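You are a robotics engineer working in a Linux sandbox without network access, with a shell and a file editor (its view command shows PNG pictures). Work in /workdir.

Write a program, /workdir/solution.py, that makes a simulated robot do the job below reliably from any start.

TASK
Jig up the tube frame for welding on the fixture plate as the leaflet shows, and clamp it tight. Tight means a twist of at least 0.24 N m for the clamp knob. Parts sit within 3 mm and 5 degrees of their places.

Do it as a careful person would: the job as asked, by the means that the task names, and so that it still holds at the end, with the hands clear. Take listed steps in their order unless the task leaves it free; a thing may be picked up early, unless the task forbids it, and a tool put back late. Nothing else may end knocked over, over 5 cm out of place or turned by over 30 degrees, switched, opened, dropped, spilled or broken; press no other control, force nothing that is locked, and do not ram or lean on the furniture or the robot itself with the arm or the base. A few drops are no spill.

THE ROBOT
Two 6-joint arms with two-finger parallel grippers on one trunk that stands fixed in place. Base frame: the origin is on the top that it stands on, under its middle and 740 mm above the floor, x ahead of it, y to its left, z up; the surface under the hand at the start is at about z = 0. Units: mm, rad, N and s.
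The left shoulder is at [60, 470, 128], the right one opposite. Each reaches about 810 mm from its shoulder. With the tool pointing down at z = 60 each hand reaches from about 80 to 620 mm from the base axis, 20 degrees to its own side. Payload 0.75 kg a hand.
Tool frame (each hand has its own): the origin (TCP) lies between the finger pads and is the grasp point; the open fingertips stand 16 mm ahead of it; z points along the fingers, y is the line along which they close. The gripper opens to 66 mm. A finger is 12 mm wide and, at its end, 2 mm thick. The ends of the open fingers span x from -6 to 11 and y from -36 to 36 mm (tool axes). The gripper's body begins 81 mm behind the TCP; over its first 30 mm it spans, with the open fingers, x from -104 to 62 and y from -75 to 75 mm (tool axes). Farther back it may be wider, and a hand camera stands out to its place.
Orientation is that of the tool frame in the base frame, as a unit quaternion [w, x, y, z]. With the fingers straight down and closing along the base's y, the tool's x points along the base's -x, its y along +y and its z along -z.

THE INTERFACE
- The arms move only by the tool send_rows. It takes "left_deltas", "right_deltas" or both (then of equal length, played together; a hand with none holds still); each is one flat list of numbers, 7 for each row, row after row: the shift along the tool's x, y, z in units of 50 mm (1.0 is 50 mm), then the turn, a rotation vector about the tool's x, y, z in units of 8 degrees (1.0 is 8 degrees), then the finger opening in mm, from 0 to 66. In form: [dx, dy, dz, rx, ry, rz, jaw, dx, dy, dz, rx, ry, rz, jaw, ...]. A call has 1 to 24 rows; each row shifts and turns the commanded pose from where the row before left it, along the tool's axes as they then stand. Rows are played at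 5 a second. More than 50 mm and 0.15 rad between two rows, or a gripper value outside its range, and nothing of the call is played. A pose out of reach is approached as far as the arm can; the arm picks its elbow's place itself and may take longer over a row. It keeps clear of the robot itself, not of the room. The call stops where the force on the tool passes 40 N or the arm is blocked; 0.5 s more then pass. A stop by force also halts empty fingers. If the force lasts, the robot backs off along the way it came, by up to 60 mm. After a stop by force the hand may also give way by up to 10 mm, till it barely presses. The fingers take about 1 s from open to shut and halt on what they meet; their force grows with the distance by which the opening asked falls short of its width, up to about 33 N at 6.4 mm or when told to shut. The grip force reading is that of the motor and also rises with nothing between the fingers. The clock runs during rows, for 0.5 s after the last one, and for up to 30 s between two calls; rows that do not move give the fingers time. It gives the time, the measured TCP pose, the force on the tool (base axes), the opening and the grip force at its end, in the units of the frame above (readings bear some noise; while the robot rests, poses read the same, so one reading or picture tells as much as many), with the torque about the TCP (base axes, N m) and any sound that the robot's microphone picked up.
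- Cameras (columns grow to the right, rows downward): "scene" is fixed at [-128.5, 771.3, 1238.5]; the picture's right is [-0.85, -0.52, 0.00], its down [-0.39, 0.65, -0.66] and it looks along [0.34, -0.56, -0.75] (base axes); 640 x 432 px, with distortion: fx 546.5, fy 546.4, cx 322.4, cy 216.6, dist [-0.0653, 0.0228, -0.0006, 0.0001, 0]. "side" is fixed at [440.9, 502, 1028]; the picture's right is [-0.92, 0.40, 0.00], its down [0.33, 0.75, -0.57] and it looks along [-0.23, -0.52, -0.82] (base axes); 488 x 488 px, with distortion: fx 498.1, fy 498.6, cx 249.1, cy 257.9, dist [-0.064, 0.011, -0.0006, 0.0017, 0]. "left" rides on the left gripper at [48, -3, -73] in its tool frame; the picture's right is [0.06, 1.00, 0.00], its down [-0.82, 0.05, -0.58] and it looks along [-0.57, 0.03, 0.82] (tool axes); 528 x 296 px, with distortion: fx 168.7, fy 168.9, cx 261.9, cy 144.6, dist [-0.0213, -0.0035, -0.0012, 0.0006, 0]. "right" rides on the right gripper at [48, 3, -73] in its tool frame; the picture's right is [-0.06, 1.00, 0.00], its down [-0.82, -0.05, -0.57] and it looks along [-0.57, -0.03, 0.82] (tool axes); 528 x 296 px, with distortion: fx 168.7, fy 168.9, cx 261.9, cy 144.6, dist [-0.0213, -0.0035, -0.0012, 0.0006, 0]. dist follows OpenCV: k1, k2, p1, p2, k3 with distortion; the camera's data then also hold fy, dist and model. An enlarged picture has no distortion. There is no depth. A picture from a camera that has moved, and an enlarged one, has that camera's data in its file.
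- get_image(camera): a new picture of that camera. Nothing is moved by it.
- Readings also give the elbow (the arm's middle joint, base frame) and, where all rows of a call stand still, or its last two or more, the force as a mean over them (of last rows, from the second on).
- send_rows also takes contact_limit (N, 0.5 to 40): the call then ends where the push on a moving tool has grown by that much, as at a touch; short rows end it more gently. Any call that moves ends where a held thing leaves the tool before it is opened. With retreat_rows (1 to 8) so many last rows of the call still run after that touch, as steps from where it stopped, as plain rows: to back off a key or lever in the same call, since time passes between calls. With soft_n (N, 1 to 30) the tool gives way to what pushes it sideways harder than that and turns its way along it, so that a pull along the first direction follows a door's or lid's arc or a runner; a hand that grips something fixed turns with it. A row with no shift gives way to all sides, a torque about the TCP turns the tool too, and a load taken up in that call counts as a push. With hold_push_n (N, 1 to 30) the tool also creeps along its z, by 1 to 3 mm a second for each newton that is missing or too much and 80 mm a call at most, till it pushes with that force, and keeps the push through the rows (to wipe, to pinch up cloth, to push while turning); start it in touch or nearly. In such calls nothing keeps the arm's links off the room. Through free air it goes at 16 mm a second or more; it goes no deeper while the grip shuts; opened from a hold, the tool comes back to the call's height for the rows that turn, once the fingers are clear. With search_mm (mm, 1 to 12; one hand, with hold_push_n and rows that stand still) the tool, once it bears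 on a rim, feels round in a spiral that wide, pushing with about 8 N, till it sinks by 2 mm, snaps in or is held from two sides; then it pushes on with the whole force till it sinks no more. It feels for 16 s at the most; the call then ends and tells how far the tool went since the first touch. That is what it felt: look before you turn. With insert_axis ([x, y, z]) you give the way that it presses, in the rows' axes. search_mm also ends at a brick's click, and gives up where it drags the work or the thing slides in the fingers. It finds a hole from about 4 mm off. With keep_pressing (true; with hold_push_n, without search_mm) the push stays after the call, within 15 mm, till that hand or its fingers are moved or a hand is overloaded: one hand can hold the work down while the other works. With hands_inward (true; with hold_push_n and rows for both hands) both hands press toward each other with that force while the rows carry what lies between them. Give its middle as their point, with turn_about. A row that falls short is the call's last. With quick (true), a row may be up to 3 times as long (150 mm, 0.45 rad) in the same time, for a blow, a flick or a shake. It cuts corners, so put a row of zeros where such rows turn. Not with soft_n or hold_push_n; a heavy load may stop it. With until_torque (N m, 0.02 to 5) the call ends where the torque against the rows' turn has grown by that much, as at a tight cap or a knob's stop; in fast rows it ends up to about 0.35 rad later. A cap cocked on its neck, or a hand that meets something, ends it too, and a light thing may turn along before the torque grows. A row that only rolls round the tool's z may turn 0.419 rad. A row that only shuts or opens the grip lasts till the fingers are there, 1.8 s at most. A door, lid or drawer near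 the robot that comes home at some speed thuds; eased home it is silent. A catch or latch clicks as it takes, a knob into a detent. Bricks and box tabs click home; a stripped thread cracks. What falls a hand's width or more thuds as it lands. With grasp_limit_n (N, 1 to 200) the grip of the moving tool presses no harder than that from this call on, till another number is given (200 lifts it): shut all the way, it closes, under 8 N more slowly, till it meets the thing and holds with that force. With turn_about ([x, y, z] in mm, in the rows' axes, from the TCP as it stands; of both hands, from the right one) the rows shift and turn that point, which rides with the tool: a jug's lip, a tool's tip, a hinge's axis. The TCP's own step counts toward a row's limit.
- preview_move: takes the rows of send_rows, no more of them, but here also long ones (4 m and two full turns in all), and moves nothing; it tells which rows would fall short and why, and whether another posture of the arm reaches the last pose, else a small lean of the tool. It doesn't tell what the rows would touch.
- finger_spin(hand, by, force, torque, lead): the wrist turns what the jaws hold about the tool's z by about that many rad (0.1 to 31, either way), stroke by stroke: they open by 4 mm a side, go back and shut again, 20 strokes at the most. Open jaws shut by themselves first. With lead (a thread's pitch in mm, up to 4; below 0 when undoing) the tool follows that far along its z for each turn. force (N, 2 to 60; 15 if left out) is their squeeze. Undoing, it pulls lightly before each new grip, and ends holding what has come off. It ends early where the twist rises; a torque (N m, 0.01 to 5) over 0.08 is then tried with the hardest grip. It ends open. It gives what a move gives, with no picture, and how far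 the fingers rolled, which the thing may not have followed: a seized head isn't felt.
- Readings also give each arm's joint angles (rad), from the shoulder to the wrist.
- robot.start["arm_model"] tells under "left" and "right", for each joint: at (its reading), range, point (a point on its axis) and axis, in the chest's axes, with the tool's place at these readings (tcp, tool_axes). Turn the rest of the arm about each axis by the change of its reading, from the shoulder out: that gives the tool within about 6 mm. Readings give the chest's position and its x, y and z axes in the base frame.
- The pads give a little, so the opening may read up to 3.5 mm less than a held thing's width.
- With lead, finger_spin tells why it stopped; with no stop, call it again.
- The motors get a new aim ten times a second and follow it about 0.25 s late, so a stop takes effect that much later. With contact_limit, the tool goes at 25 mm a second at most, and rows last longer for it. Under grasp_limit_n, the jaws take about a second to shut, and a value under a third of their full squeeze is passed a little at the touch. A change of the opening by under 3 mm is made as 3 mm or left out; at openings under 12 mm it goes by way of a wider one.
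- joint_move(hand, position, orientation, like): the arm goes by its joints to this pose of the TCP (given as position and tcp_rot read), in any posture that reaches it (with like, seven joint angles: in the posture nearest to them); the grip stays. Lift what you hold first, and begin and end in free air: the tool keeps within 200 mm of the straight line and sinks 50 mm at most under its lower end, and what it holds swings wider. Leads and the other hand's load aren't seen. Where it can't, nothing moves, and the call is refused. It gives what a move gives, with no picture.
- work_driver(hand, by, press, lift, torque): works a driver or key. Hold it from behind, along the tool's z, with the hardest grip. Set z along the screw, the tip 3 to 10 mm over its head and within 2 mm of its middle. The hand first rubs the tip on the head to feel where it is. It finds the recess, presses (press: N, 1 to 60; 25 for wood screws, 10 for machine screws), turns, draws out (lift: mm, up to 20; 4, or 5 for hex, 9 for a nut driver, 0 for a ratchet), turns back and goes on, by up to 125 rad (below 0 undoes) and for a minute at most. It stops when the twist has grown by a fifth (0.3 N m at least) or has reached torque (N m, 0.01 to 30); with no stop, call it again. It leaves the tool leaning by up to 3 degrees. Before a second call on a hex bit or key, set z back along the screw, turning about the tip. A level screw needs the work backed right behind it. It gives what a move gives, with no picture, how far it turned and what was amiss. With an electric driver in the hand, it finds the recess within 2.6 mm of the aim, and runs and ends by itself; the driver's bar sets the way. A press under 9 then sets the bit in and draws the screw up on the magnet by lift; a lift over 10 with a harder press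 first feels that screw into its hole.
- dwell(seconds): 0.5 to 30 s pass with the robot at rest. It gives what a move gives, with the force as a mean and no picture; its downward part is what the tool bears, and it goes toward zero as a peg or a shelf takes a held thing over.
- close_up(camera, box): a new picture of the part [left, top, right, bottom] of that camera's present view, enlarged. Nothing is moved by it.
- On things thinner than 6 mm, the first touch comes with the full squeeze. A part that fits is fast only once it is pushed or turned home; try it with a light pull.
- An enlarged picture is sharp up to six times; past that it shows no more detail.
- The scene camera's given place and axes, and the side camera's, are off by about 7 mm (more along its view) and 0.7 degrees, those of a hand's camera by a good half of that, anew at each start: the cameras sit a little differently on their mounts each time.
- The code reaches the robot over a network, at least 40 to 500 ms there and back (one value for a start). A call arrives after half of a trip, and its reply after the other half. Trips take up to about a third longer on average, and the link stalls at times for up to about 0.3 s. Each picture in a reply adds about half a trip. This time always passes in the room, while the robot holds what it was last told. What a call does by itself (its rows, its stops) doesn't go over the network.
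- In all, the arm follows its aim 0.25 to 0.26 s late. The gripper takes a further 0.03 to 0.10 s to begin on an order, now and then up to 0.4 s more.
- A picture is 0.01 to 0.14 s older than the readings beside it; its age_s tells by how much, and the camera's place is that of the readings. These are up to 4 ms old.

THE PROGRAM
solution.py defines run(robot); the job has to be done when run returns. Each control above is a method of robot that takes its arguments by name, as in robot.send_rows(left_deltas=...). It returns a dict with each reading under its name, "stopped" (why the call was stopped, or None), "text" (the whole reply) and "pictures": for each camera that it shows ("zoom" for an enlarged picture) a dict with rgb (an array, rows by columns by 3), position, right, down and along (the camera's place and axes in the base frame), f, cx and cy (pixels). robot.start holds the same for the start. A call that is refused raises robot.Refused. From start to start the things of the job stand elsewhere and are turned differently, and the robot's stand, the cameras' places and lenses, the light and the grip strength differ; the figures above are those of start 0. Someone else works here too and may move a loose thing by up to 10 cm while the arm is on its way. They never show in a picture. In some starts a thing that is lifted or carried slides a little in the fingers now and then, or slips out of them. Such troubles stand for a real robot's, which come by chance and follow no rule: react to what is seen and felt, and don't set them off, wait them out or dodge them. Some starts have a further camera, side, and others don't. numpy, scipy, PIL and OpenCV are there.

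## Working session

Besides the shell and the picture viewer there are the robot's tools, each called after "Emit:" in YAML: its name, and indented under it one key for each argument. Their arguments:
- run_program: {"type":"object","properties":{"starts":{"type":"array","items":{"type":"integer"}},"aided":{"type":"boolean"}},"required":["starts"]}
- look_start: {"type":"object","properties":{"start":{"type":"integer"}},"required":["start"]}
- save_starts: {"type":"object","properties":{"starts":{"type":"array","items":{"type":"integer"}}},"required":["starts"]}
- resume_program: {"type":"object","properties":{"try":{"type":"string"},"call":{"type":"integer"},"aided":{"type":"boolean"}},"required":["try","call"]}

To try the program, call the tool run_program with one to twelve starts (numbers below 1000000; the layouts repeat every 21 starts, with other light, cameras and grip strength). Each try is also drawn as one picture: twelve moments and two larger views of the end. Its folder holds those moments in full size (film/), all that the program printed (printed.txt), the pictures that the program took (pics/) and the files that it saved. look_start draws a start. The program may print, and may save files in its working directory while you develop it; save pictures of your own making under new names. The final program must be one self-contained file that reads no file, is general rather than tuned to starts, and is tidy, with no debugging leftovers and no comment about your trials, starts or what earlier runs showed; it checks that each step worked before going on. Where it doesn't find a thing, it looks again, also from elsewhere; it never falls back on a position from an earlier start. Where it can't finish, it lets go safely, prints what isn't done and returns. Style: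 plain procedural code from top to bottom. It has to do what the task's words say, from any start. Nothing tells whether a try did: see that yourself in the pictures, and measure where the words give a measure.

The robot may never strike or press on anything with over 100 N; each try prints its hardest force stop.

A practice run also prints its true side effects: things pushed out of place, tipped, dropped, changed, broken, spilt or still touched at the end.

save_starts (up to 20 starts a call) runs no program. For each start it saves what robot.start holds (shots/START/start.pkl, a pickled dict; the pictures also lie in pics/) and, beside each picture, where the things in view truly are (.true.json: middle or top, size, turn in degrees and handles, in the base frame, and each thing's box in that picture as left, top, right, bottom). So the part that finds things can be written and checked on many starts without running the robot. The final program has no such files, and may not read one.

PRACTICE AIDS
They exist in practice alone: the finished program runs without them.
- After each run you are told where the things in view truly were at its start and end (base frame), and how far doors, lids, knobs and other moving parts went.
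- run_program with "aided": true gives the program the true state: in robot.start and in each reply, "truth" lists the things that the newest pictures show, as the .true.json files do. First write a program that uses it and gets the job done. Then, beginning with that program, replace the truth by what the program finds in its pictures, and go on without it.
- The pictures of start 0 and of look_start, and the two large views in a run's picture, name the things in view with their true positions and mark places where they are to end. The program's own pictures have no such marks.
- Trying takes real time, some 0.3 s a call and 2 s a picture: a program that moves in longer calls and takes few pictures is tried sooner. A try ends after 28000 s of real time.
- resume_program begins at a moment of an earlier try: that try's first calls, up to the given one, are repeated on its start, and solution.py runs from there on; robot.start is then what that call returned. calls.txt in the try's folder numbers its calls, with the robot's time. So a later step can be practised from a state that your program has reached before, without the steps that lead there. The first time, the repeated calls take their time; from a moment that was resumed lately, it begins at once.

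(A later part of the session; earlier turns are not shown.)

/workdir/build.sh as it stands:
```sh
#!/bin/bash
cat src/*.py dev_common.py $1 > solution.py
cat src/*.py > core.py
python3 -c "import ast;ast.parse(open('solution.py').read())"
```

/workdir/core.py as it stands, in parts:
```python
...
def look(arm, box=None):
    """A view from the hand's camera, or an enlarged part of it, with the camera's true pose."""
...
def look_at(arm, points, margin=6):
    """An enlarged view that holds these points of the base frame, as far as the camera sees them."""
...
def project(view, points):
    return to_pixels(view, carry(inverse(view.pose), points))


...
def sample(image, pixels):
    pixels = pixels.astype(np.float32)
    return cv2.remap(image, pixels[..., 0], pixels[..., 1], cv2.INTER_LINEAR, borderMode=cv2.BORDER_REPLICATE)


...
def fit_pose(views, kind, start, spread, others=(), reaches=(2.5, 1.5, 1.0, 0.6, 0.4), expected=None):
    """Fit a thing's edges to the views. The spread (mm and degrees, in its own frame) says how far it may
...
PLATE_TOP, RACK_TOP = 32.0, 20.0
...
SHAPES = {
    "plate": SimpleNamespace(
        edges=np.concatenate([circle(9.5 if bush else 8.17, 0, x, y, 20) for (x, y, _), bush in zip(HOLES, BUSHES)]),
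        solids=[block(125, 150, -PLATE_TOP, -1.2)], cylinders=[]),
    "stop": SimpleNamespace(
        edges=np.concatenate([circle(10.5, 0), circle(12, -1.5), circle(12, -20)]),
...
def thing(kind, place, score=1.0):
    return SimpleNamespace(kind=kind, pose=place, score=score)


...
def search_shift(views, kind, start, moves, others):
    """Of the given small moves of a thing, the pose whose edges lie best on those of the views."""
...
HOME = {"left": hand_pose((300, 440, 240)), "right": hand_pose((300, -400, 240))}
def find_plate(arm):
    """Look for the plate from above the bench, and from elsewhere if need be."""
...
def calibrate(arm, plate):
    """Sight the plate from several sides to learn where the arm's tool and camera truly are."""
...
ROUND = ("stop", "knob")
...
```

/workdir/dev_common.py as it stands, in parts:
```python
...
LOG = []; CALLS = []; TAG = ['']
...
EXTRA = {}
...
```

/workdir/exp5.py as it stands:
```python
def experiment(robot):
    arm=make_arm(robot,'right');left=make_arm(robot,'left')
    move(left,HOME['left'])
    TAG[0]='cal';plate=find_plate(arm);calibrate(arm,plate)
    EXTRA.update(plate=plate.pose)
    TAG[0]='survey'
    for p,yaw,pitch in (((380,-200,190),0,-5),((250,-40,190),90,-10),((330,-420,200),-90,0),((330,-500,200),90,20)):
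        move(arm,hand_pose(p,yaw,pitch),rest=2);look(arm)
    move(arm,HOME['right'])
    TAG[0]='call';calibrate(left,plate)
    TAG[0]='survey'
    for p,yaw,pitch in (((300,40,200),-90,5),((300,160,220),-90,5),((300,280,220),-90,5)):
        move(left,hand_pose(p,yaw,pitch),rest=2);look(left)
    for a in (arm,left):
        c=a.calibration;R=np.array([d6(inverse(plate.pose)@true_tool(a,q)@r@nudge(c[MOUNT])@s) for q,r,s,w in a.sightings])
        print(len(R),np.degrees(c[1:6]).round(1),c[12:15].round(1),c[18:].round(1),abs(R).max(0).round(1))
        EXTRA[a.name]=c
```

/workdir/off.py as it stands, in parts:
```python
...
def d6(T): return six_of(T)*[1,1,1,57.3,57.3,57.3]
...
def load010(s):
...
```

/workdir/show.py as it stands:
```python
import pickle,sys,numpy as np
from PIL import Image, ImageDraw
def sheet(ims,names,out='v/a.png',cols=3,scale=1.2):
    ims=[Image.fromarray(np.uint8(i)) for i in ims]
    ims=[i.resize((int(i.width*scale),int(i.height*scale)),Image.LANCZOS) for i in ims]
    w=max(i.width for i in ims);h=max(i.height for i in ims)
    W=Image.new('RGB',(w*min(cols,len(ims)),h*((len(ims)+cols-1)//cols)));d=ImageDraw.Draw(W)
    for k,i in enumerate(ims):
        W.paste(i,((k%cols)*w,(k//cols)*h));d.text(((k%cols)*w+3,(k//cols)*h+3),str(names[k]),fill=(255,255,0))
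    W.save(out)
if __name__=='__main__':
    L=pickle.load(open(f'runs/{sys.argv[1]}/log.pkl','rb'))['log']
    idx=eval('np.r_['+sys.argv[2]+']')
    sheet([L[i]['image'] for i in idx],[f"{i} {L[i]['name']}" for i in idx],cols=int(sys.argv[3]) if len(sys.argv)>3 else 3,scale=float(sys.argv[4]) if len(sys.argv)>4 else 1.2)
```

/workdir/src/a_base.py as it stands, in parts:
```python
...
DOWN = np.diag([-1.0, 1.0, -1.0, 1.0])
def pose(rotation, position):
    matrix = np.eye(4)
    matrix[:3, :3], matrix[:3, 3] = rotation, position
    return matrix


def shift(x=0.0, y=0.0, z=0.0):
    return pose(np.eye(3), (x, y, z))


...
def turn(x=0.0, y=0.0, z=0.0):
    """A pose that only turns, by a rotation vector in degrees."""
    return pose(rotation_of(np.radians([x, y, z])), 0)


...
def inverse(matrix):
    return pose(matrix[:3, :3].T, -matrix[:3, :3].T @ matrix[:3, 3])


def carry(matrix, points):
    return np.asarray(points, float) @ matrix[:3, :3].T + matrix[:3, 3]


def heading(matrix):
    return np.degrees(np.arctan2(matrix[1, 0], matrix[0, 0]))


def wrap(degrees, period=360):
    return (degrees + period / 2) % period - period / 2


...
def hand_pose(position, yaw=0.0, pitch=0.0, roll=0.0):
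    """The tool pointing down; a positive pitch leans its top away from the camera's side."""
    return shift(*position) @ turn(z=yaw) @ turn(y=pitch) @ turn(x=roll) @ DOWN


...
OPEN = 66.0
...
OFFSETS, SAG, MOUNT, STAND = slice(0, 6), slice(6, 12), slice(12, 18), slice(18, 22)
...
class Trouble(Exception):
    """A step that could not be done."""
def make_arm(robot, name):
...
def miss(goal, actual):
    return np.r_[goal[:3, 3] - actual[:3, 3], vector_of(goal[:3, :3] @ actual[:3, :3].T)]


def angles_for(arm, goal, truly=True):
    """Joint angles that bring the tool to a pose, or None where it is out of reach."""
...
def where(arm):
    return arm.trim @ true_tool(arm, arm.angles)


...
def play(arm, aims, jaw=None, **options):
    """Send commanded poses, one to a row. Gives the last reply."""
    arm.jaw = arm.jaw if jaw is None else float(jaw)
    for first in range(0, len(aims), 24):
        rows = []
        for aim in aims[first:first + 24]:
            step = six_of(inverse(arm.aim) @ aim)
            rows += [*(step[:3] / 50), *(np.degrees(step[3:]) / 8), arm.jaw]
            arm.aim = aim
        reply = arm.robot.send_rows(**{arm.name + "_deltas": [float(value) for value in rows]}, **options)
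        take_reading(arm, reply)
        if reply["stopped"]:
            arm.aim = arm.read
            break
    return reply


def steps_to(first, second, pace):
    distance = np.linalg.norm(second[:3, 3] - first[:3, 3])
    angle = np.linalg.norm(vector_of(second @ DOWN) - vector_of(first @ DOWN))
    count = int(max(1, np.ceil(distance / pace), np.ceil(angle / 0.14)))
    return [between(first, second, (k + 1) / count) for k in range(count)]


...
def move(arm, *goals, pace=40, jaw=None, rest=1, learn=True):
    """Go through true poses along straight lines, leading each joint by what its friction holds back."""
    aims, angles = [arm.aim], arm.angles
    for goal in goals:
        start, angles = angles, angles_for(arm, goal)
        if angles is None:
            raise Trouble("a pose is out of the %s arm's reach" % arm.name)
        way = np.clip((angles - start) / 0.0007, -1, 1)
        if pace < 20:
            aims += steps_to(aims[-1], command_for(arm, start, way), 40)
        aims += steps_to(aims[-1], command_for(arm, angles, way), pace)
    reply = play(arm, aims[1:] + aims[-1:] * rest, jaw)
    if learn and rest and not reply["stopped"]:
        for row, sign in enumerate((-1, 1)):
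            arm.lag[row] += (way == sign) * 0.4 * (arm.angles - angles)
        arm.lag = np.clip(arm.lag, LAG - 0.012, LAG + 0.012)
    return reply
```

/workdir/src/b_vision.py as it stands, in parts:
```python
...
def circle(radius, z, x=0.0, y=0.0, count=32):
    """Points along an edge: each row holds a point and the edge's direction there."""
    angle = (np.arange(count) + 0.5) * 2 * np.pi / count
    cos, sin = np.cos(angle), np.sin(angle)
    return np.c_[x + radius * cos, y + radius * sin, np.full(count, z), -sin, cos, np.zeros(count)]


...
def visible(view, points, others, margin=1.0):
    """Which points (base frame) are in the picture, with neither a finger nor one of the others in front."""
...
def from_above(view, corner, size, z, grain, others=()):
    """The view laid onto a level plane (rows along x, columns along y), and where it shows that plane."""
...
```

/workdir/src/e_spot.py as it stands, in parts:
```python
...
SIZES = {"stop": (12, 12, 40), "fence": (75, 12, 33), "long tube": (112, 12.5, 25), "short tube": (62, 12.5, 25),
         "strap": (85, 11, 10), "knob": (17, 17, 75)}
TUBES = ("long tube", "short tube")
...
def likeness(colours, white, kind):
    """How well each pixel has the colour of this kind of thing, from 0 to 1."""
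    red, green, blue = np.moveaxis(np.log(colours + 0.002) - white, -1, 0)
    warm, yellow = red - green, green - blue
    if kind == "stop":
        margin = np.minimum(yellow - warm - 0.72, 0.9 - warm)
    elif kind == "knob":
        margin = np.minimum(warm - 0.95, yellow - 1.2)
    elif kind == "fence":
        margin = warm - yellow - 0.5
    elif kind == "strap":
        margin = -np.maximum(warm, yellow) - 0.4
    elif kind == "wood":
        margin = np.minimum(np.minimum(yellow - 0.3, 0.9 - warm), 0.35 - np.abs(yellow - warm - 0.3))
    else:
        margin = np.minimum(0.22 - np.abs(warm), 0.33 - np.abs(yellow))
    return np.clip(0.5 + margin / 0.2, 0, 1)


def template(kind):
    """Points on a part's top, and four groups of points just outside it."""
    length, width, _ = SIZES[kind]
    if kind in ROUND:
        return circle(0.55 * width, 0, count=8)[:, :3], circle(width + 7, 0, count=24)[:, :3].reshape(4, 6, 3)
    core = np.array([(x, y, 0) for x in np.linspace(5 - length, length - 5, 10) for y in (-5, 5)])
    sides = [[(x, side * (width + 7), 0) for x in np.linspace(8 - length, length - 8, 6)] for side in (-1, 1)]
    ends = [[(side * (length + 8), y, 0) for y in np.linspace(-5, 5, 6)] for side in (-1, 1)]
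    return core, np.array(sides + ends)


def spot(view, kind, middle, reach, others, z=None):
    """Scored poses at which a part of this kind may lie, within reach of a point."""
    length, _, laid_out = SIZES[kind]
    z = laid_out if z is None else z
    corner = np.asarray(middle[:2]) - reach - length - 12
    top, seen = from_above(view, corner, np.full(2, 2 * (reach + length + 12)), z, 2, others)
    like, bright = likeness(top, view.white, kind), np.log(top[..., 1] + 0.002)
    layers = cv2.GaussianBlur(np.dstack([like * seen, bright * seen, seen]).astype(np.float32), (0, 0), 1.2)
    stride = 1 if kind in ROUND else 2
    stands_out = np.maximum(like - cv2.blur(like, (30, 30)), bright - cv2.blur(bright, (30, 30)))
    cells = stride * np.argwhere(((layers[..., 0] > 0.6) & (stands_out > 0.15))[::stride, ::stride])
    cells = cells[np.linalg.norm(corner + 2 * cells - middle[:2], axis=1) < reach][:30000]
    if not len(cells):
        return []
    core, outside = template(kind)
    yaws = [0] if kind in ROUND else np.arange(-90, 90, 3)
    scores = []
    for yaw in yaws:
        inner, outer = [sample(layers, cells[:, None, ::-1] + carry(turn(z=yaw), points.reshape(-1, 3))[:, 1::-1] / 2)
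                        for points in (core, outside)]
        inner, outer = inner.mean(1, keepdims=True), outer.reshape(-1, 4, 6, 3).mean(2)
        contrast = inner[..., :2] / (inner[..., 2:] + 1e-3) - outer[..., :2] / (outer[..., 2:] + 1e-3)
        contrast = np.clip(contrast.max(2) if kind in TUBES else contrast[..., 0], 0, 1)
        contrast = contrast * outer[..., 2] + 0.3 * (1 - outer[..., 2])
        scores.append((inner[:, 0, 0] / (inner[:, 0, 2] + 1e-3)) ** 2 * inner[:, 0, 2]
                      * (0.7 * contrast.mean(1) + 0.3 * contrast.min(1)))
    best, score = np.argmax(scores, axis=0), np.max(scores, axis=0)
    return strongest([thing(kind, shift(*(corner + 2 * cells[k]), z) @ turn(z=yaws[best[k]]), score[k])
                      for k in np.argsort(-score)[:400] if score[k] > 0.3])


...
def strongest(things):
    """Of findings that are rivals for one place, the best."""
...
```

View /workdir/v/a.png

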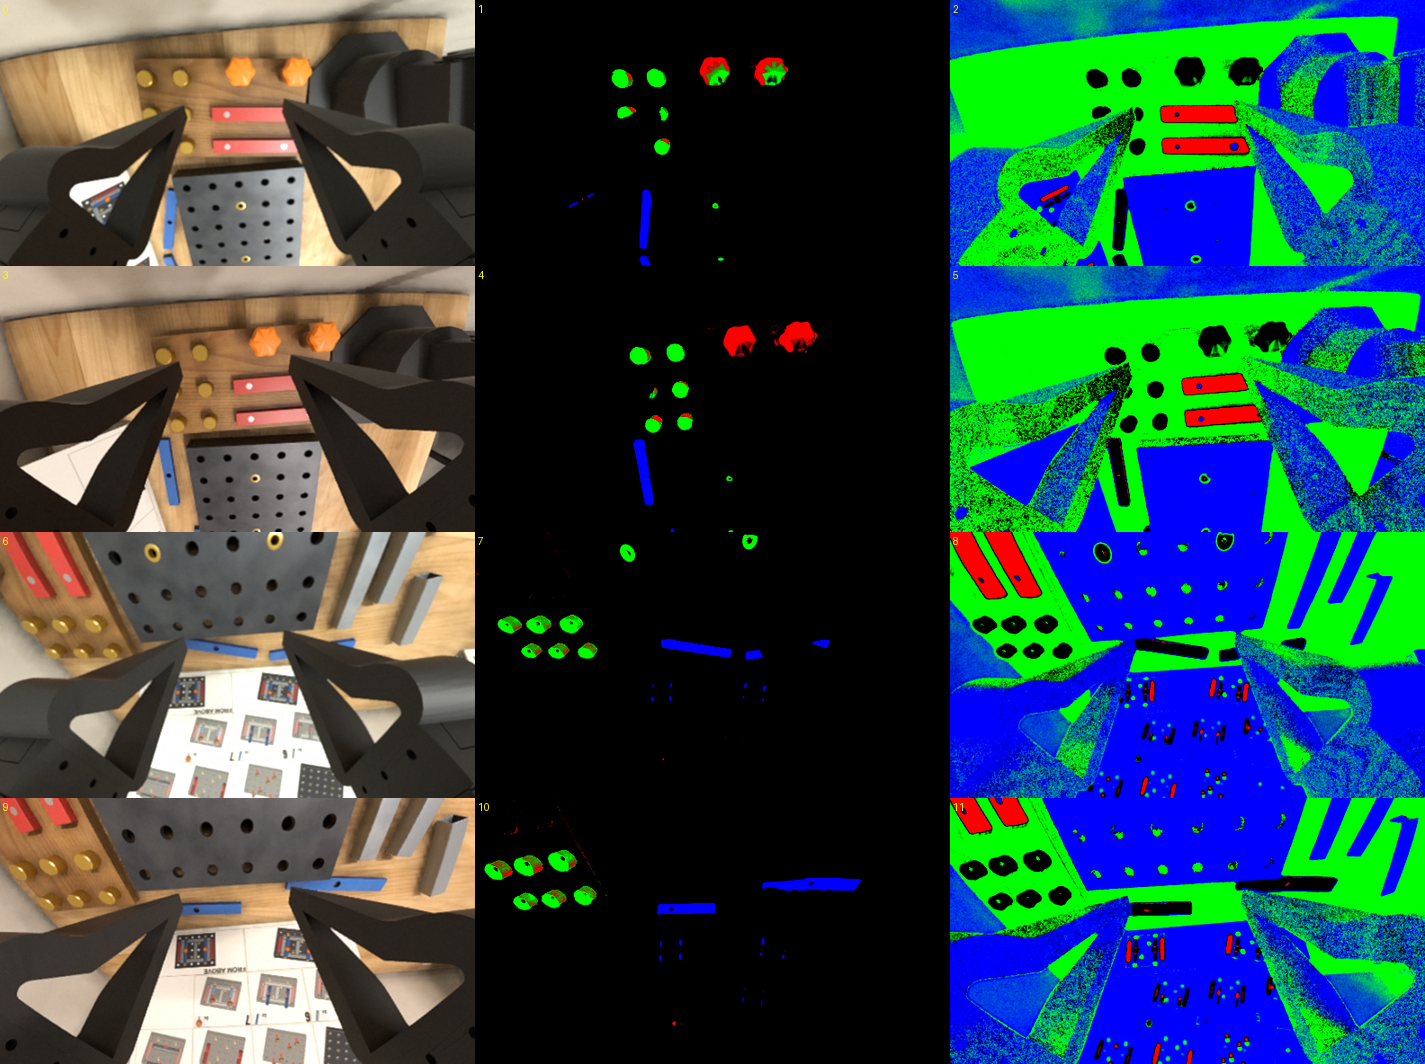

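```bash
cd /workdir && python3 - <<'E'
s=open('src/e_spot.py').read()
s=s.replace('''        margin = np.minimum(warm - 0.95, yellow - 1.2)''','''        margin = np.minimum(warm - 0.95 + 0.5 * (colours[..., 0] > 0.93), yellow - 1.2)''')
s=s.replace('''        return circle(0.55 * width, 0, count=8)[:, :3], circle(width + 7, 0, count=24)[:, :3].reshape(4, 6, 3)''','''        core = np.r_[circle(0.3 * width, 0, count=4), circle(0.72 * width, 0, count=8)]
        return core[:, :3], circle(width + 7, 0, count=24)[:, :3].reshape(4, 6, 3)''')
s=s.replace('''    layers = cv2.GaussianBlur(np.dstack([like * seen''','''    if kind in TUBES and seen.any():
        like *= bright > np.median(bright[seen]) - 1.3
    layers = cv2.GaussianBlur(np.dstack([like * seen''')
old=s[s.index("        inner, outer = inner.mean(1"):s.index("    best, score = np.argmax")]
new='''        inner, outer = inner.mean(1), outer.reshape(-1, 4, 6, 3)
        colour, shown = inner[:, 0] / (inner[:, 2] + 1e-3), outer[..., 2].mean(2)
        contrast = colour[:, None] - outer[..., 0].mean(2) / (shown + 1e-3)
        if kind in TUBES and z > PLATE_TOP + 10:
            around = np.where(outer[..., 2] > 0.5, outer[..., 1] / (outer[..., 2] + 1e-3), -9).max(2)
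            contrast = np.maximum(contrast, 1.5 * ((inner[:, 1] / (inner[:, 2] + 1e-3))[:, None] - around))
        contrast = np.clip(contrast, 0, 1) * shown + 0.3 * (1 - shown)
        scores.append(colour ** 2 * inner[:, 2] * (0.7 * contrast.mean(1) + 0.3 * contrast.min(1)))
'''
s=s.replace(old,new)
s+='''

def note(job, view, middle, reach, kinds=tuple(SIZES)):
    """Bring the list of loose parts up to date with what this view shows round a point."""
    screens = job.placed + [job.plate]
    job.loose = [part for part in job.loose if part.kind not in kinds
                 or np.linalg.norm(part.pose[:2, 3] - middle[:2]) > reach - 15
                 or not visible(view, carry(part.pose, template(part.kind)[1].reshape(-1, 3)), screens).all()]
    for kind in sorted(kinds, key=lambda kind: -SIZES[kind][2]):
        knobs = [part for part in job.loose if part.kind == "knob" and kind == "stop"]
        found = spot(view, kind, middle, reach, screens + knobs)
        job.loose = strongest(job.loose + [part for part in found if part.score > 0.55 and on_bench(job, part)])


def on_bench(job, part):
    x, y = part.pose[:2, 3]
    return 60 < x < 620 and job.wall < y < (330 if part.kind in TUBES else 200)


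def find_wall(job, view):
    """The wall stands where the wood of the bench ends on the right."""
    corner = np.array([180.0, -700.0])
    top, seen = from_above(view, corner, (340, 200), 0, 2)
    wood = np.clip(likeness(top, view.white, "wood") + likeness(top, view.white, "knob"), 0, 1)
    share = (wood * seen).sum(0) / np.maximum(seen.sum(0), 20)
    rise = ndimage.gaussian_filter1d(share, 2, order=1)
    if rise.max() > 0.05:
        job.wall = corner[1] + 2 * rise.argmax()


def vantage(arm, point, yaw, height=265):
    """A pose from which the camera sees a strip of the bench through this point, clear of the fingers."""
    for pitch, lift in itertools.product((10, 0, -10, -20), (height, height - 60)):
        ahead = 48 - lift * np.tan(np.radians(10 - pitch))
        goal = shift(*point, lift - 75) @ turn(z=yaw) @ hand_pose((ahead, 0, 0), 0, pitch)
        if angles_for(arm, goal) is not None and min(goal[1, 3], carry(goal, [0, 0, -100])[1]) > -505:
            return goal
    return None


# The strips of the bench, each with the arm that looks at it and the way its camera faces.
STRIPS = [("right", (470, -170), 0), ("right", (330, -530), 90), ("right", (330, -430), 90), ("right", (290, -10), 90),
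          ("left", (300, 70), -90), ("left", (300, 180), -90), ("right", (130, -200), 0),
          ("right", (300, -300), 90), ("right", (300, -150), 90), ("left", (300, 280), -90)]
'''
open('src/e_spot.py','w').write(s)
E
./build.sh exp5.py
cat > an14.py <<'E'
from off import *
for s in (0,3,4,9,10):
    D,arms,plate,L,TT=load010(s);S=[v for v in L if v.name=='survey'];t0=time.time()
    job=SimpleNamespace(plate=plate,placed=[],loose=[],wall=-700);find_wall(job,S[3])
    for i,v in enumerate(S): note(job,v,v.pose[:3,3],330)
    print(s,'%.1fs'%(time.time()-t0),job.wall);good={};bad=''
    for f in job.loose:
        d=[np.linalg.norm(t.pose[:2,3]-f.pose[:2,3]) if t.kind==f.kind else 999 for t in TT];k=np.argmin(d)
        if d[k]<25: good[k]='%.2f'%f.score
        else: bad+=' %s(%d,%d):%.2f'%(f.kind,*f.pose[:2,3],f.score)
    print('  ',' '.join(t.kind[:3]+':'+good.get(k,'--') for k,t in enumerate(TT)));print('   extra',bad)
for n,p,y in STRIPS:
    g=vantage(arms[n],p,y);print(n,p,None if g is None else (g[:3,3].round(),round(np.degrees(np.arccos(-g[2,2])))))
E
python3 an14.py
```

```text
0 6.1s -590.0
   sto:0.85 sto:0.59 sto:0.90 sto:0.69 sto:-- sto:0.78 fen:0.86 fen:0.77 lon:0.74 lon:0.79 sho:0.84 sho:0.95 sho:0.82 str:-- str:-- kno:0.92
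   extra  knob(328,-535):0.90
3 5.1s -590.0
   sto:0.86 sto:0.88 sto:0.91 sto:0.86 sto:0.72 sto:0.86 fen:0.88 fen:0.80 lon:0.95 lon:0.94 sho:0.70 sho:0.83 sho:0.74 str:-- str:-- kno:--
   extra  knob(291,-517):0.80
4 4.4s -680.0
   sto:0.85 sto:0.63 sto:0.90 sto:0.81 sto:0.77 sto:0.84 fen:0.89 fen:0.91 lon:0.94 lon:0.97 sho:0.96 sho:0.95 sho:0.95 str:-- str:0.75 kno:0.92
   extra  knob(327,-544):0.91
9 5.8s -594.0
   sto:0.87 sto:0.64 sto:0.64 sto:0.79 sto:-- sto:0.75 fen:0.91 fen:0.88 lon:0.93 lon:0.84 sho:0.94 sho:0.91 sho:-- str:-- str:-- kno:0.66
   extra  knob(327,-532):0.90
10 6.2s -584.0
   sto:0.87 sto:0.62 sto:0.91 sto:0.81 sto:0.58 sto:0.85 fen:0.89 fen:0.90 lon:0.93 lon:0.69 sho:0.67 sho:0.88 sho:0.95 str:-- str:-- kno:0.84
   extra  knob(286,-511):0.87
right (470, -170) (array([ 471., -170.,  190.]), 0)
right (330, -530) (array([ 330., -482.,  190.]), 10)
right (330, -430) (array([ 330., -382.,  190.]), 10)
right (290, -10) (array([290.,  -9., 190.]), 0)
left (300, 70) (array([300.,  22., 130.]), 10)
left (300, 180) (array([300., 132., 190.]), 10)
right (130, -200) (array([ 178., -200.,  190.]), 10)
right (300, -300) (array([ 300., -252.,  190.]), 10)
right (300, -150) (array([ 300., -102.,  190.]), 10)
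left (300, 280) (array([300., 232., 190.]), 10)
```

```bash
cd /workdir && python3 - <<'E'
s=open('src/e_spot.py').read()
old=s[s.index("def note("):s.index("def on_bench")]
new='''def shows_colour(view, part, others):
    """How much of a part's top has its colour in this view, or None where most of the top is hidden."""
    points = carry(part.pose, template(part.kind)[0])
    seen = visible(view, points, others)
    if seen.mean() < 0.6:
        return None
    return likeness(sample(view.image, project(view, points[seen])[None]), view.white, part.kind).mean()


def note(job, view, middle, reach, kinds=tuple(SIZES)):
    """Bring the list of loose parts up to date with what this view shows round a point."""
    screens = job.placed + [job.plate]
    for part in list(job.loose):
        colour = shows_colour(view, part, screens)
        if colour is not None and np.linalg.norm(part.pose[:2, 3] - view.pose[:2, 3]) < 260 and colour < 0.4:
            job.loose = [other for other in job.loose if other is not part]
    for kind in sorted(kinds, key=lambda kind: -SIZES[kind][2]):
        knobs = [part for part in job.loose if part.kind == "knob" and kind == "stop"]
        found = spot(view, kind, middle, reach, screens + knobs)
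        job.loose = strongest(job.loose + [part for part in found if part.score > 0.5 and on_bench(job, part)])


'''
s=s.replace(old,new)
old=s[s.index("    wood = np.clip(likeness"):s.index("def vantage")]
new='''    yellow = np.minimum(np.log((top[..., 1] + 0.002) / (top[..., 2] + 0.002)) + view.white[2], 0.7)
    shown = seen.sum(0) > 20
    rise = ndimage.gaussian_filter1d((yellow * seen).sum(0) / np.maximum(seen.sum(0), 1), 2, order=1)
    rise *= ndimage.minimum_filter1d(shown, 11)
    if rise.max() > 0.02:
        job.wall = corner[1] + 2 * rise.argmax()


'''
s=s.replace(old,new)
open('src/e_spot.py','w').write(s)

s=open('src/a_base.py').read()
s=s.replace('''        if reply["stopped"]:
            arm.aim = arm.read
            break
    return reply
''','''        if reply["stopped"]:
            arm.aim = arm.read
        if arm.held and arm.gap < 2 * SIZES[arm.held.kind][1] - 9:
            raise Trouble("the %s slipped out of the fingers" % arm.held.kind)
        if reply["stopped"]:
            raise Trouble(reply["stopped"])
    return reply
''').replace('if learn and rest and not reply["stopped"]:','if learn and rest:')
open('src/a_base.py','w').write(s)
E
cat > src/f_hand.py <<'E'


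# ---------------------------------------------------------------- keeping clear

PAD = np.array([3.5, 0.0, 8.0])


def hand_points(gap):
    """Points on the outside of the gripper, in the tool's frame."""
    levels = [(-2 - 20 * share, 11 + 14 * share, 2 + 22 * share, 16 - 61 * share) for share in np.linspace(0, 1, 9)]
    finger = np.array([(x, gap / 2 + y, z) for back, front, thick, z in levels + [(-25, 29, 26, -62)]
                       for x in np.linspace(back, front, 4) for y in (0, thick)])
    body = np.array([(37, 30, -81), (-37, 30, -81), (20, 75, -81), (-20, 75, -81), (28, 52, -81), (-28, 52, -81),
                     (62, 12, -81), (55, 12, -62), (-70, 22, -95), (-104, 22, -95), (-104, 22, -150)])
    half = np.r_[finger, body]
    return np.r_[half, half * [1, -1, 1]]


def part_points(kind):
    """Points on the outside of a part, in its own frame."""
    length, width, _ = SIZES[kind]
    return np.array(list(itertools.product(np.linspace(-length, length, int(length / 6) + 1), (-width, 0, width),
                                           (0, -HEIGHTS[kind]))))


def clearance(job, points, skip=None):
    """How far these points of the base frame stay from the bench, the wall and all known things."""
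    least = min(points[:, 2].min() + 2, points[:, 1].min() - job.wall - 6)
    for other in job.loose + job.placed + [job.plate]:
        if other is not skip:
            local = carry(inverse(other.pose), points)
            for solid in SHAPES[other.kind].solids:
                least = min(least, (local @ solid[:, :3].T + solid[:, 3]).max(1).min())
    return least


def held_pose(arm):
    return where(arm) @ arm.grip


def travel(job, arm, goal, jaw=None):
    """Go to a pose by a way that is high enough for the hand and what it holds."""
    start = where(arm)
    points = hand_points(max(arm.gap, jaw or 0))
    if arm.held:
        points = np.r_[points, carry(arm.grip, part_points(arm.held.kind))]
    ends = start, goal
    for height in np.arange(min(start[2, 3], goal[2, 3]), 200, 10):
        raised = [shift(z=max(0, height - end[2, 3])) @ end for end in (start, goal)]
        if any(angles_for(arm, end) is None for end in raised):
            break
        ends = raised
        swept = np.concatenate([carry(step, points) for step in steps_to(*ends, 15)])
        if clearance(job, swept[swept[:, 1] > job.wall + 30]) > 18:
            break
    corners = [end for end, own in zip(ends, (start, goal)) if end[2, 3] > own[2, 3] + 3]
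    move(arm, *corners, goal, jaw=jaw, rest=2)


def take_turn(job, arm):
    """Send the other arm home, so that this one has the bench to itself."""
    other = job.left if arm is job.right else job.right
    if np.linalg.norm(miss(HOME[other.name], where(other))[:3]) > 30:
        move(other, shift(z=max(0, 150 - where(other)[2, 3])) @ where(other), HOME[other.name])


# ---------------------------------------------------------------- looking for parts

def survey(job, arm, point, yaw):
    goal = vantage(arm, point, yaw)
    if goal is not None:
        take_turn(job, arm)
        travel(job, arm, goal, OPEN)
        view = look(arm)
        if point[1] < -500:
            find_wall(job, view)
        note(job, view, np.array(point), 330)


def find(job, kind, near):
    """The loose part of this kind that is nearest to a point; where none is known, the bench is searched."""
    for name, point, yaw in [(None, None, None)] + sorted(STRIPS, key=lambda strip: np.hypot(*(strip[1] - near[:2]))):
        if name:
            survey(job, getattr(job, name), point, yaw)
        parts = [part for part in job.loose if part.kind == kind]
        if parts:
            return min(parts, key=lambda part: np.linalg.norm(part.pose[:2, 3] - near[:2]) - 150 * part.score)
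    raise Trouble("no %s was found" % kind)


def outline(kind, place):
    return carry(place, part_points(kind))


def examine(job, arm, part):
    """Look at a part from where the hand is and measure its pose. Gives whether it was there."""
    others = [other for other in job.loose if other is not part] + job.placed + [job.plate]
    wide = look(arm)
    found = spot(wide, part.kind, part.pose[:3, 3], 25, job.placed + [job.plate], part.pose[2, 3])
    if not found:
        job.loose = [other for other in job.loose if other is not part]
        note(job, wide, part.pose[:3, 3], 160)
        return False
    start = found[0].pose
    points = outline(part.kind, start)
    distances = np.linalg.norm(points - wide.pose[:3, 3], axis=1)
    views = [look_at(arm, points[distances < distances.min() + 45], 12)] + [wide] * (part.kind not in ROUND)
    yaws = {"stop": [0], "knob": range(0, 60, 6)}.get(part.kind, (-2, -1, 0, 1, 2))
    steps = np.arange(-6, 6.1, 1.0)
    start = search_shift(views, part.kind, start, [shift(x, y) @ turn(z=yaw) for x in steps for y in steps
                                                   for yaw in yaws], others)
    fit = fit_pose(views, part.kind, start, np.array([3, 3, 0.3, 0.01, 0.01, 0.01 if part.kind == "stop" else 3]), others)
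    part.pose, part.score = fit.pose, 1.0
    DEBUG("examine", part.kind, fit, views)
    return fit.share > 0.3


# ---------------------------------------------------------------- picking up

HEIGHTS = {"stop": 34, "fence": 27, "long tube": 25, "short tube": 25, "strap": 10, "knob": 68}

# How far under a part's top the middle of the pads goes, and the grips to try: place along the part and pitch.
DEPTHS = {"stop": 9.5, "fence": 3, "long tube": 7, "short tube": 1.5, "strap": 0.5, "knob": 7}
GRIPS = {"stop": [(0, 0), (0, 12), (0, 20)], "knob": [(0, -35), (0, 18), (0, 26)],
         "fence": [(10, 0), (0, 0), (16, 0), (-10, 0), (-16, 0), (10, 20), (0, -20)],
         "long tube": [(0, 0), (10, 0), (-10, 0), (0, 20), (0, -20), (22, 0), (-22, 0)],
         "short tube": [(18, 0), (8, 10), (0, 0), (-15, 0), (0, -20), (28, 0)],
         "strap": [(0, 0), (15, 0), (-15, 0), (0, 20), (0, -20), (35, 0), (-35, 0)]}


def grasp_of(kind, offset, pitch):
    """The tool's pose in the part's frame."""
    lower = PAD[2] * (np.cos(np.radians(pitch)) - 1) + 7 * abs(np.sin(np.radians(pitch)))
    return hand_pose((-offset, 0, lower - DEPTHS[kind]), 0, pitch) @ shift(*-PAD)


def comfortable(arm, goal):
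    return -goal[2, 2] > 0.5 and abs(heading(goal @ DOWN)) < 150 and all(
        angles_for(arm, shift(z=lift) @ goal) is not None for lift in (0, 70))


def plan_grasp(job, arm, part, goal):
    """Choose how to hold a part so that it can be both taken and set down at the goal.
    Gives the part's frame and the goal, each turned to suit, the grasp and the opening; or None."""
    width = 2 * SIZES[part.kind][1]
    if part.kind == "stop":
        turns = [90 + step - heading(part.pose) for step in (0, 30, -30, 60, -60, 90, -90, 180, -150, 150)]
    else:
        turns = range(0, 360, 60 if part.kind == "knob" else 180)
        turns = sorted(turns, key=lambda yaw: abs(wrap(heading(part.pose) + yaw - 30)))
    best, best_room = None, 0.5
    for (offset, pitch), yaw in itertools.product(GRIPS[part.kind], turns):
        frame, grasp = part.pose @ turn(z=yaw), grasp_of(part.kind, offset, pitch)
        rooms = [min(clearance(job, np.concatenate([carry(shift(z=lift) @ frame @ grasp, hand_points(width + spare))
                                                    for lift in (0, 8)]), part), spare / 2 - 1.5, 4)
                 for spare in (20, 14, 10, 7)]
        if max(rooms) > best_room + 0.3 and comfortable(arm, frame @ grasp):
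            ends = [goal @ turn(z=end) for end in range(0, 360, 30 if part.kind in ROUND else 180)]
            ends = [end for end in sorted(ends, key=lambda end: abs(heading(end) - 0.9 * heading(frame @ grasp @ DOWN)))]
            end = next((end for end in ends if comfortable(arm, end @ grasp)), None)
            if end is not None:
                best, best_room = (frame, end, grasp, width + (20, 14, 10, 7)[np.argmax(rooms)]), max(rooms)
        if best_room >= 4:
            break
    return best


def viewpoint(arm, kind, frame, grasp):
    """A pose above a grasp from which the camera sees the whole part."""
    for lift in (50, 35):
        goal = shift(z=lift + 0.25 * SIZES[kind][0]) @ frame @ grasp
        camera = carry(inverse(frame) @ goal, arm.mount[:3, 3])
        first_seen = camera[0] + camera[2] * np.tan(np.arcsin((frame[:3, 0] @ goal[:3, 2])) + np.radians(3))
        for share in (1, 0.5, 0):
            back = frame @ shift(x=share * min(0, -SIZES[kind][0] - 5 - first_seen)) @ inverse(frame) @ goal
            if angles_for(arm, back) is not None:
                return back
    return shift(z=35) @ frame @ grasp


def pick_up(job, arm, part, goal):
    """Take a part so that it can be set down at the goal. Gives the goal, turned to suit the grip."""
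    take_turn(job, arm)
    arm.trim = np.eye(4)
    for _ in range(3):
        plan = plan_grasp(job, arm, part, goal)
        if plan is None:
            raise Trouble("there is no room to take the " + part.kind)
        frame, _, grasp, opening = plan
        travel(job, arm, viewpoint(arm, part.kind, frame, grasp), max(opening, 44))
        if not examine(job, arm, part):
            raise Trouble("the %s is not where it was" % part.kind)
        plan = plan_grasp(job, arm, part, goal)
        if plan and np.abs(miss(plan[0] @ plan[2], frame @ grasp) * [1, 1, 1, 20, 20, 20]).max() < 25:
            break
    else:
        raise Trouble("the %s could not be measured" % part.kind)
    frame, goal, grasp, opening = plan
    above = shift(z=DEPTHS[part.kind] + 16) @ frame @ grasp
    move(arm, shift(z=8) @ above, jaw=opening, rest=0)
    move(arm, above, pace=12, rest=2)
    if np.linalg.norm(miss(above, where(arm))[:2]) > 1.3:
        move(arm, shift(z=-4) @ above, pace=12, rest=2)
    move(arm, frame @ grasp, pace=8, rest=2, learn=False)
    short = -miss(frame @ grasp, where(arm))[2]
    if short > 4:
        raise Trouble("something is in the way of the fingers")
    if short > 1:
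        move(arm, shift(z=-short) @ frame @ grasp, pace=8, rest=2, learn=False)
    before = miss(frame @ grasp, where(arm))
    play(arm, [arm.aim], jaw=0)
    if abs(arm.gap - 2 * SIZES[part.kind][1]) > 6:
        raise Trouble("the fingers missed the " + part.kind)
    job.loose = [other for other in job.loose if other is not part]
    arm.held, arm.grip = part, inverse(where(arm)) @ frame
    DEBUG("grasp", part.kind, before[:3], d6(inverse(inverse(grasp)) @ arm.grip), arm.gap)
    pitch = np.degrees(np.arctan2(-arm.grip[2, 0], arm.grip[0, 0]))
    arm.grip = shift(arm.grip[0, 3], 0, arm.grip[2, 3]) @ turn(y=pitch)
    feel_grip(job, arm, np.array([1, 1, 0.7, 0.3, 0.4, 0.3]))
    start = where(arm)
    move(arm, shift(z=LIFTS[part.kind]) @ start, pace=6, rest=0)
    return goal


LIFTS = {"stop": 20, "fence": 20, "long tube": 12, "short tube": 12, "strap": 12, "knob": 50}


def feel_grip(job, arm, spread):
    """Measure how the held part lies in the fingers."""
    kind = arm.held.kind
    view = look_at(arm, outline(kind, held_pose(arm)))
    fit = fit_pose([view], kind, held_pose(arm), spread, (), (1.5, 1, 0.6, 0.4, 0.3))
    DEBUG("grip", kind, fit, [view], d6(inverse(held_pose(arm)) @ fit.pose))
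    arm.grip = inverse(where(arm)) @ fit.pose


# ---------------------------------------------------------------- setting down

# How far above its seat a part first meets what guides it.
ENTRIES = {"stop": 14, "fence": 14, "long tube": 20, "short tube": 25, "strap": 0, "knob": 35}


def trim_to_plate(job, arm):
    """Correct what is left of the arm's error by the holes that the camera sees from here."""
    view = look(arm, (80, 0, 448, 206))
    others = job.placed + job.loose + ([thing(arm.held.kind, held_pose(arm))] if arm.held else [])
    fit = fit_pose([view], "plate", job.plate.pose, np.array([1, 1, 0.7, 0.15, 0.15, 0.2]), others, (2, 1.5, 1, 0.7, 0.5))
    DEBUG("trim", "plate", fit, [view], d6(inverse(job.plate.pose) @ fit.pose))
    if fit.count > 25 and fit.share > 0.6:
        arm.trim = job.plate.pose @ inverse(fit.pose) @ arm.trim


def off_seat(arm, goal):
    """How far the ends of the held part's underside are from their places, in the goal's frame."""
    kind = arm.held.kind
    ends = np.array([(side * SIZES[kind][0] * (kind not in ROUND), 0, -HEIGHTS[kind]) for side in (-1, 1)])
    return carry(inverse(goal) @ held_pose(arm), ends) - ends


def lower(arm, goal, height, **options):
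    """Bring the held part to a height above its seat. Gives how far it stays above that."""
    move(arm, goal @ shift(z=height) @ inverse(arm.grip), rest=2, **options)
    DEBUG("lower", arm.held.kind, height, off_seat(arm, goal).ravel(), arm.force[2])
    return off_seat(arm, goal)[:, 2].mean() - height


def wiggle(arm, goal, height):
    """Stir the held part under a light push. Gives how far it then stays above the height."""
    middle = arm.aim
    pivot = shift(*held_pose(arm)[:3, 3])
    twist = 0 if arm.held.kind in ROUND else 0.6
    play(arm, [shift(radius * np.cos(k * np.pi / 3), radius * np.sin(k * np.pi / 3))
               @ pivot @ turn(z=twist * np.sin(k * np.pi / 2)) @ inverse(pivot) @ middle
               for radius in (2, 3.5) for k in range(6)] + [middle] * 2)
    DEBUG("wiggle", arm.held.kind, height, off_seat(arm, goal).ravel(), arm.force[2])
    return off_seat(arm, goal)[:, 2].mean() - height


def seat(job, arm, goal):
    """Carry the held part to its place on the plate and push it home."""
    kind, entry = arm.held.kind, ENTRIES[arm.held.kind]
    travel(job, arm, goal @ shift(z=entry + 30) @ inverse(arm.grip))
    for aside in ((0, 0), (0, 0), (0.9, 0), (-0.9, 0), (0, 0.9), (0, -0.9), (1.8, 0), (-1.8, 0)):
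        lower(arm, goal, entry + 11, pace=15)
        feel_grip(job, arm, np.array([1.5, 0.5, 1, 0.2, 1.0, 0.2]))
        trim_to_plate(job, arm)
        target = goal @ shift(*aside)
        for _ in range(4):
            lower(arm, target, entry + 2.5, pace=5)
            if np.hypot(*off_seat(arm, target)[:, :2].T).max() < (1.3 if kind in TUBES else 0.9):
                break
            lower(arm, target, entry + 11, pace=15)
        stages = [height for height in (entry - 5, entry - 12, entry - 20) if height > 1] + [-3]
        if all(lower(arm, target, height, pace=4, learn=False) < max(2.5, 2 - height)
               or wiggle(arm, target, height) < max(2.5, 2 - height) for height in stages):
            return
    raise Trouble("the %s does not go into its place" % kind)


def let_go(arm, spare=12):
    """Take the push off, open the fingers and draw them up."""
    kind, arm.held = arm.held.kind, None
    start = where(arm)
    move(arm, start, rest=0)
    play(arm, [arm.aim], jaw=2 * SIZES[kind][1] + spare)
    move(arm, shift(z=DEPTHS[kind] + 16) @ start, pace=8, rest=0)


def sits(job, arm, kind, goal, grasp):
    """Whether a part is seen to lie in its place."""
    arm.trim = np.eye(4)
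    move(arm, viewpoint(arm, kind, goal, grasp), jaw=max(arm.jaw, 44), rest=2)
    view = look_at(arm, outline(kind, goal), 12)
    fit = fit_pose([view], kind, goal, np.array([2, 2, 0.5, 0.1, 0.1, 0.01 if kind == "stop" else 2]), job.placed)
    DEBUG("sits", kind, fit, [view], d6(inverse(goal) @ fit.pose))
    return True
E
cat > src/g_job.py <<'E'


# ---------------------------------------------------------------- the job

# The leaflet's steps: each part with the place of its top on the plate and its turn.
STEPS = ([("stop", x, y, 20, 0) for x, y in ((100, 75), (-100, 75), (-50, 25), (50, -25), (100, -75), (-100, -75))]
         + [("fence", 0, y, 13, 0) for y in (125, -125)]
         + [("long tube", x, 0, 25, 90) for x in (75, -75)]
         + [("short tube", 0, y, 25, 0) for y in (-100, 0, 100)]
         + [("strap", 0, y, 35, 0) for y in (75, -75)]
         + [("knob", 0, y, 68, 0) for y in (75, -75)])


def free_spot(job, part):
    """A clear place on the bench that both arms reach."""
    places = [shift(x, y, HEIGHTS[part.kind]) for y in range(-10, 61, 10) for x in range(190, 331, 20)]
    points = part_points(part.kind)
    for place in sorted(places, key=lambda place: -min(
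            clearance(job, carry(place, points[points[:, 2] == 0]) + [0, 0, -15], part) , 30)
            + 0.02 * np.hypot(place[0, 3] - 260, 3 * place[1, 3])):
        if all(comfortable(arm, place @ grasp_of(part.kind, 18, 0)) for arm in (job.left, job.right)):
            return place
    raise Trouble("there is no free place to hand the %s over" % part.kind)


def hand_over(job, part):
    """The left arm lays a part down where the right one reaches it."""
    arm = job.left
    goal = pick_up(job, arm, part, free_spot(job, part))
    travel(job, arm, goal @ shift(z=25) @ inverse(arm.grip))
    lower(arm, goal, 4, pace=10)
    lower(arm, goal, -3, pace=4, learn=False)
    part.pose = shift(*held_pose(arm)[:2, 3], HEIGHTS[part.kind]) @ turn(z=heading(held_pose(arm)))
    let_go(arm)
    job.loose.append(part)


def back_off(job):
    """Let go of whatever is held and lift both hands."""
    for arm in (job.right, job.left):
        arm.held = None
        if where(arm)[2, 3] < 140:
            play(arm, [arm.aim], jaw=min(OPEN, arm.gap + 10) if arm.gap > 5 else 0)
            move(arm, shift(z=30) @ where(arm), pace=10)


def put_in_place(job, kind, goal):
    arm, near = job.right, goal[:3, 3]
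    for _ in range(6):
        try:
            part = find(job, kind, near)
            near = part.pose[:3, 3]
            if plan_grasp(job, arm, part, goal) is None:
                hand_over(job, part)
            end = pick_up(job, arm, part, goal)
            seat(job, arm, end)
            grasp = inverse(arm.grip)
            DEBUG("seated", kind, d6(inverse(end) @ held_pose(arm)))
            let_go(arm)
            if sits(job, arm, kind, end, grasp):
                job.placed.append(thing(kind, end))
                return
        except Trouble as trouble:
            print("%s: %s" % (kind, trouble))
            back_off(job)
    raise Trouble("the %s could not be put in place" % kind)


def set_up(robot):
    job = SimpleNamespace(left=make_arm(robot, "left"), right=make_arm(robot, "right"), placed=[], loose=[], wall=-700)
    take_turn(job, job.right)
    job.plate = find_plate(job.right)
    for arm in (job.right, job.left):
        take_turn(job, arm)
        calibrate(arm, job.plate)
        for name, point, yaw in STRIPS[:6]:
            if name == arm.name:
                survey(job, arm, point, yaw)
    return job
E
cat >> dev_common.py <<'E'
VERB = {'examine','grasp','grip','trim','lower','wiggle','seated','sits'}
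NOTES = []
def DEBUG(tag, kind, *a):
    s = ''
    for x in a:
        if isinstance(x, SimpleNamespace): s += ' sh%.2f n%d' % (x.share, x.count); LOG[-1].setdefault('fits', []).append((kind, x.pose))
        elif isinstance(x, list): s += ' #%d' % (len(LOG) - 1)
        elif isinstance(x, np.ndarray): s += ' [' + ' '.join('%.1f' % e for e in x) + ']'
        else: s += ' %.1f' % x if isinstance(x, float) else ' %s' % x
    NOTES.append('%d %s %s%s' % (len(CALLS), tag, kind, s))
    open('notes.txt', 'a').write(NOTES[-1] + '\n')
E
cat > exp6.py <<'E'
def experiment(robot):
    job=set_up(robot);EXTRA.update(plate=job.plate.pose,right=job.right.calibration,left=job.left.calibration)
    print(job.wall,[p.kind[:3] for p in job.loose])
    for kind,x,y,z,yaw in STEPS[:-1]:
        TAG[0]=kind;put_in_place(job,kind,job.plate.pose@shift(x,y,z)@turn(z=yaw))
E
./build.sh exp6.py; python3 an14.py | grep -v "^right\|^left"
cat > an16.py <<'E'
from off import *
import core
core.DEBUG=lambda *a:None
for s in (0,4):
    D,arms,plate,L,TT=load010(s)
    for a in arms.values(): a.trim=np.eye(4);a.calibration[STAND]=0
    TT.append(thing('knob',shift(70)@TT[-1].pose))
    for t in TT[-2:]: t.pose=t.pose@turn(z=30)
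    job=SimpleNamespace(plate=plate,placed=[],loose=TT,wall=-592,**arms);o=''
    for kind,x,y,z,yaw in STEPS:
        goal=plate.pose@shift(x,y,z)@turn(z=yaw);part=find(job,kind,goal[:3,3]);t=time.time();arm=job.right;p=plan_grasp(job,arm,part,goal)
        if p is None: arm=job.left;g=free_spot(job,part);p=plan_grasp(job,arm,part,g);o+=' LEFT'+str(g[:2,3])
        f,e,g,op=p;vp=viewpoint(arm,kind,f,g)
        print(kind,f[:2,3].round(),o,'yaw %d->%d'%(heading(f@g@DOWN),heading(e@g@DOWN)),'pitch %d'%np.degrees(np.arcsin(-g[0,2])),g[:3,3].round(),op,'view',(vp[:3,3]-(f@g)[:3,3]).round(),'%.1fs'%(time.time()-t),'room %.1f'%clearance(job,carry(e@g,hand_points(2*SIZES[kind][1]+12)),part));o=''
        job.loose=[q for q in job.loose if q is not part];job.placed.append(thing(kind,goal))
    break
E
python3 an16.py
```

```text
0 4.3s -588.0
   sto:0.85 sto:0.59 sto:0.90 sto:0.69 sto:-- sto:0.78 fen:0.86 fen:0.77 lon:0.74 lon:0.79 sho:0.84 sho:0.95 sho:0.82 str:0.50 str:0.53 kno:0.92
   extra  knob(328,-535):0.90
3 4.3s -588.0
   sto:0.88 sto:0.88 sto:0.91 sto:0.86 sto:0.72 sto:0.86 fen:0.88 fen:0.80 lon:0.95 lon:0.94 sho:0.70 sho:0.83 sho:0.95 str:-- str:-- kno:0.54
   extra  knob(290,-509):0.81
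4 6.0s -596.0
   sto:0.85 sto:0.63 sto:0.90 sto:0.81 sto:0.77 sto:0.84 fen:0.89 fen:0.91 lon:0.94 lon:0.97 sho:0.96 sho:0.95 sho:0.95 str:0.54 str:0.75 kno:0.92
   extra  knob(327,-544):0.91
9 6.2s -592.0
   sto:0.87 sto:0.64 sto:0.64 sto:0.79 sto:-- sto:0.75 fen:0.91 fen:0.88 lon:0.94 lon:0.84 sho:0.94 sho:0.91 sho:0.89 str:0.52 str:-- kno:0.66
   extra  knob(327,-532):0.90
10 4.9s -584.0
   sto:0.87 sto:0.62 sto:0.91 sto:0.81 sto:0.58 sto:0.85 fen:0.89 fen:0.90 lon:0.93 lon:0.95 sho:0.97 sho:0.88 sho:0.95 str:-- str:-- kno:0.84
   extra  knob(286,-511):0.87
stop [ 419. -424.]  yaw 90->90 pitch 0 [ 4.  0. -2.] 44 view [ 0.  0. 53.] 0.0s room 3.7
stop [ 474. -425.]  yaw 90->90 pitch 0 [ 4.  0. -2.] 44 view [ 0.  0. 53.] 0.0s room 3.7
stop [ 418. -481.]  yaw 90->90 pitch 0 [ 4.  0. -2.] 44 view [ 0.  0. 53.] 0.0s room 3.7
stop [ 473. -482.]  yaw 90->90 pitch 0 [ 4.  0. -2.] 44 view [ 0.  0. 53.] 0.0s room 3.7
stop [ 416. -538.]  yaw 90->90 pitch 12 [ 5.  0. -1.] 44 view [ 0.  0. 53.] 0.1s room 4.0
stop [ 471. -539.]  yaw 90->90 pitch 12 [ 5.  0. -1.] 44 view [ 0.  0. 53.] 0.1s room 4.0
fence [ 299. -421.]  yaw -1->0 pitch 0 [-6.  0.  5.] 44 view [-34.   1.  69.] 0.0s room 3.2
fence [ 298. -478.]  yaw -1->0 pitch 0 [-6.  0.  5.] 44 view [-34.   1.  69.] 0.0s room 3.2
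long tube [295.  -5.]  yaw 0->-89 pitch 0 [4. 0. 1.] 45.0 view [-81.   0.  78.] 0.0s room 5.3
long tube [223.  57.]  yaw -2->-89 pitch 0 [4. 0. 1.] 45.0 view [-81.   3.  78.] 0.0s room 4.1
short tube [238. 118.]  LEFT[250.   0.] yaw -3->0 pitch 0 [-14.   0.   6.] 45.0 view [-12.   1.  66.] 0.4s room 15.2
short tube [391. 150.]  LEFT[250.   0.] yaw 33->0 pitch 0 [-14.   0.   6.] 45.0 view [-10.  -6.  66.] 0.7s room 15.2
short tube [166. 172.]  LEFT[250.   0.] yaw 6->0 pitch 0 [-14.   0.   6.] 45.0 view [-12.  -1.  66.] 0.4s room 15.2
strap [453. -17.]  yaw -79->0 pitch 20 [6. 0. 8.] 32 view [-5. 26. 71.] 0.4s room 2.0
strap [ 466. -264.]  yaw 81->0 pitch 20 [6. 0. 8.] 42 view [ -4. -26.  71.] 0.1s room 2.0
knob [ 321. -540.]  yaw -61->-59 pitch -35 [-2.  0.  4.] 54 view [-5. 10. 54.] 0.1s room 17.7
knob [ 251. -540.]  yaw -61->-59 pitch -35 [-2.  0.  4.] 54 view [-5. 10. 54.] 0.1s room 17.7
```

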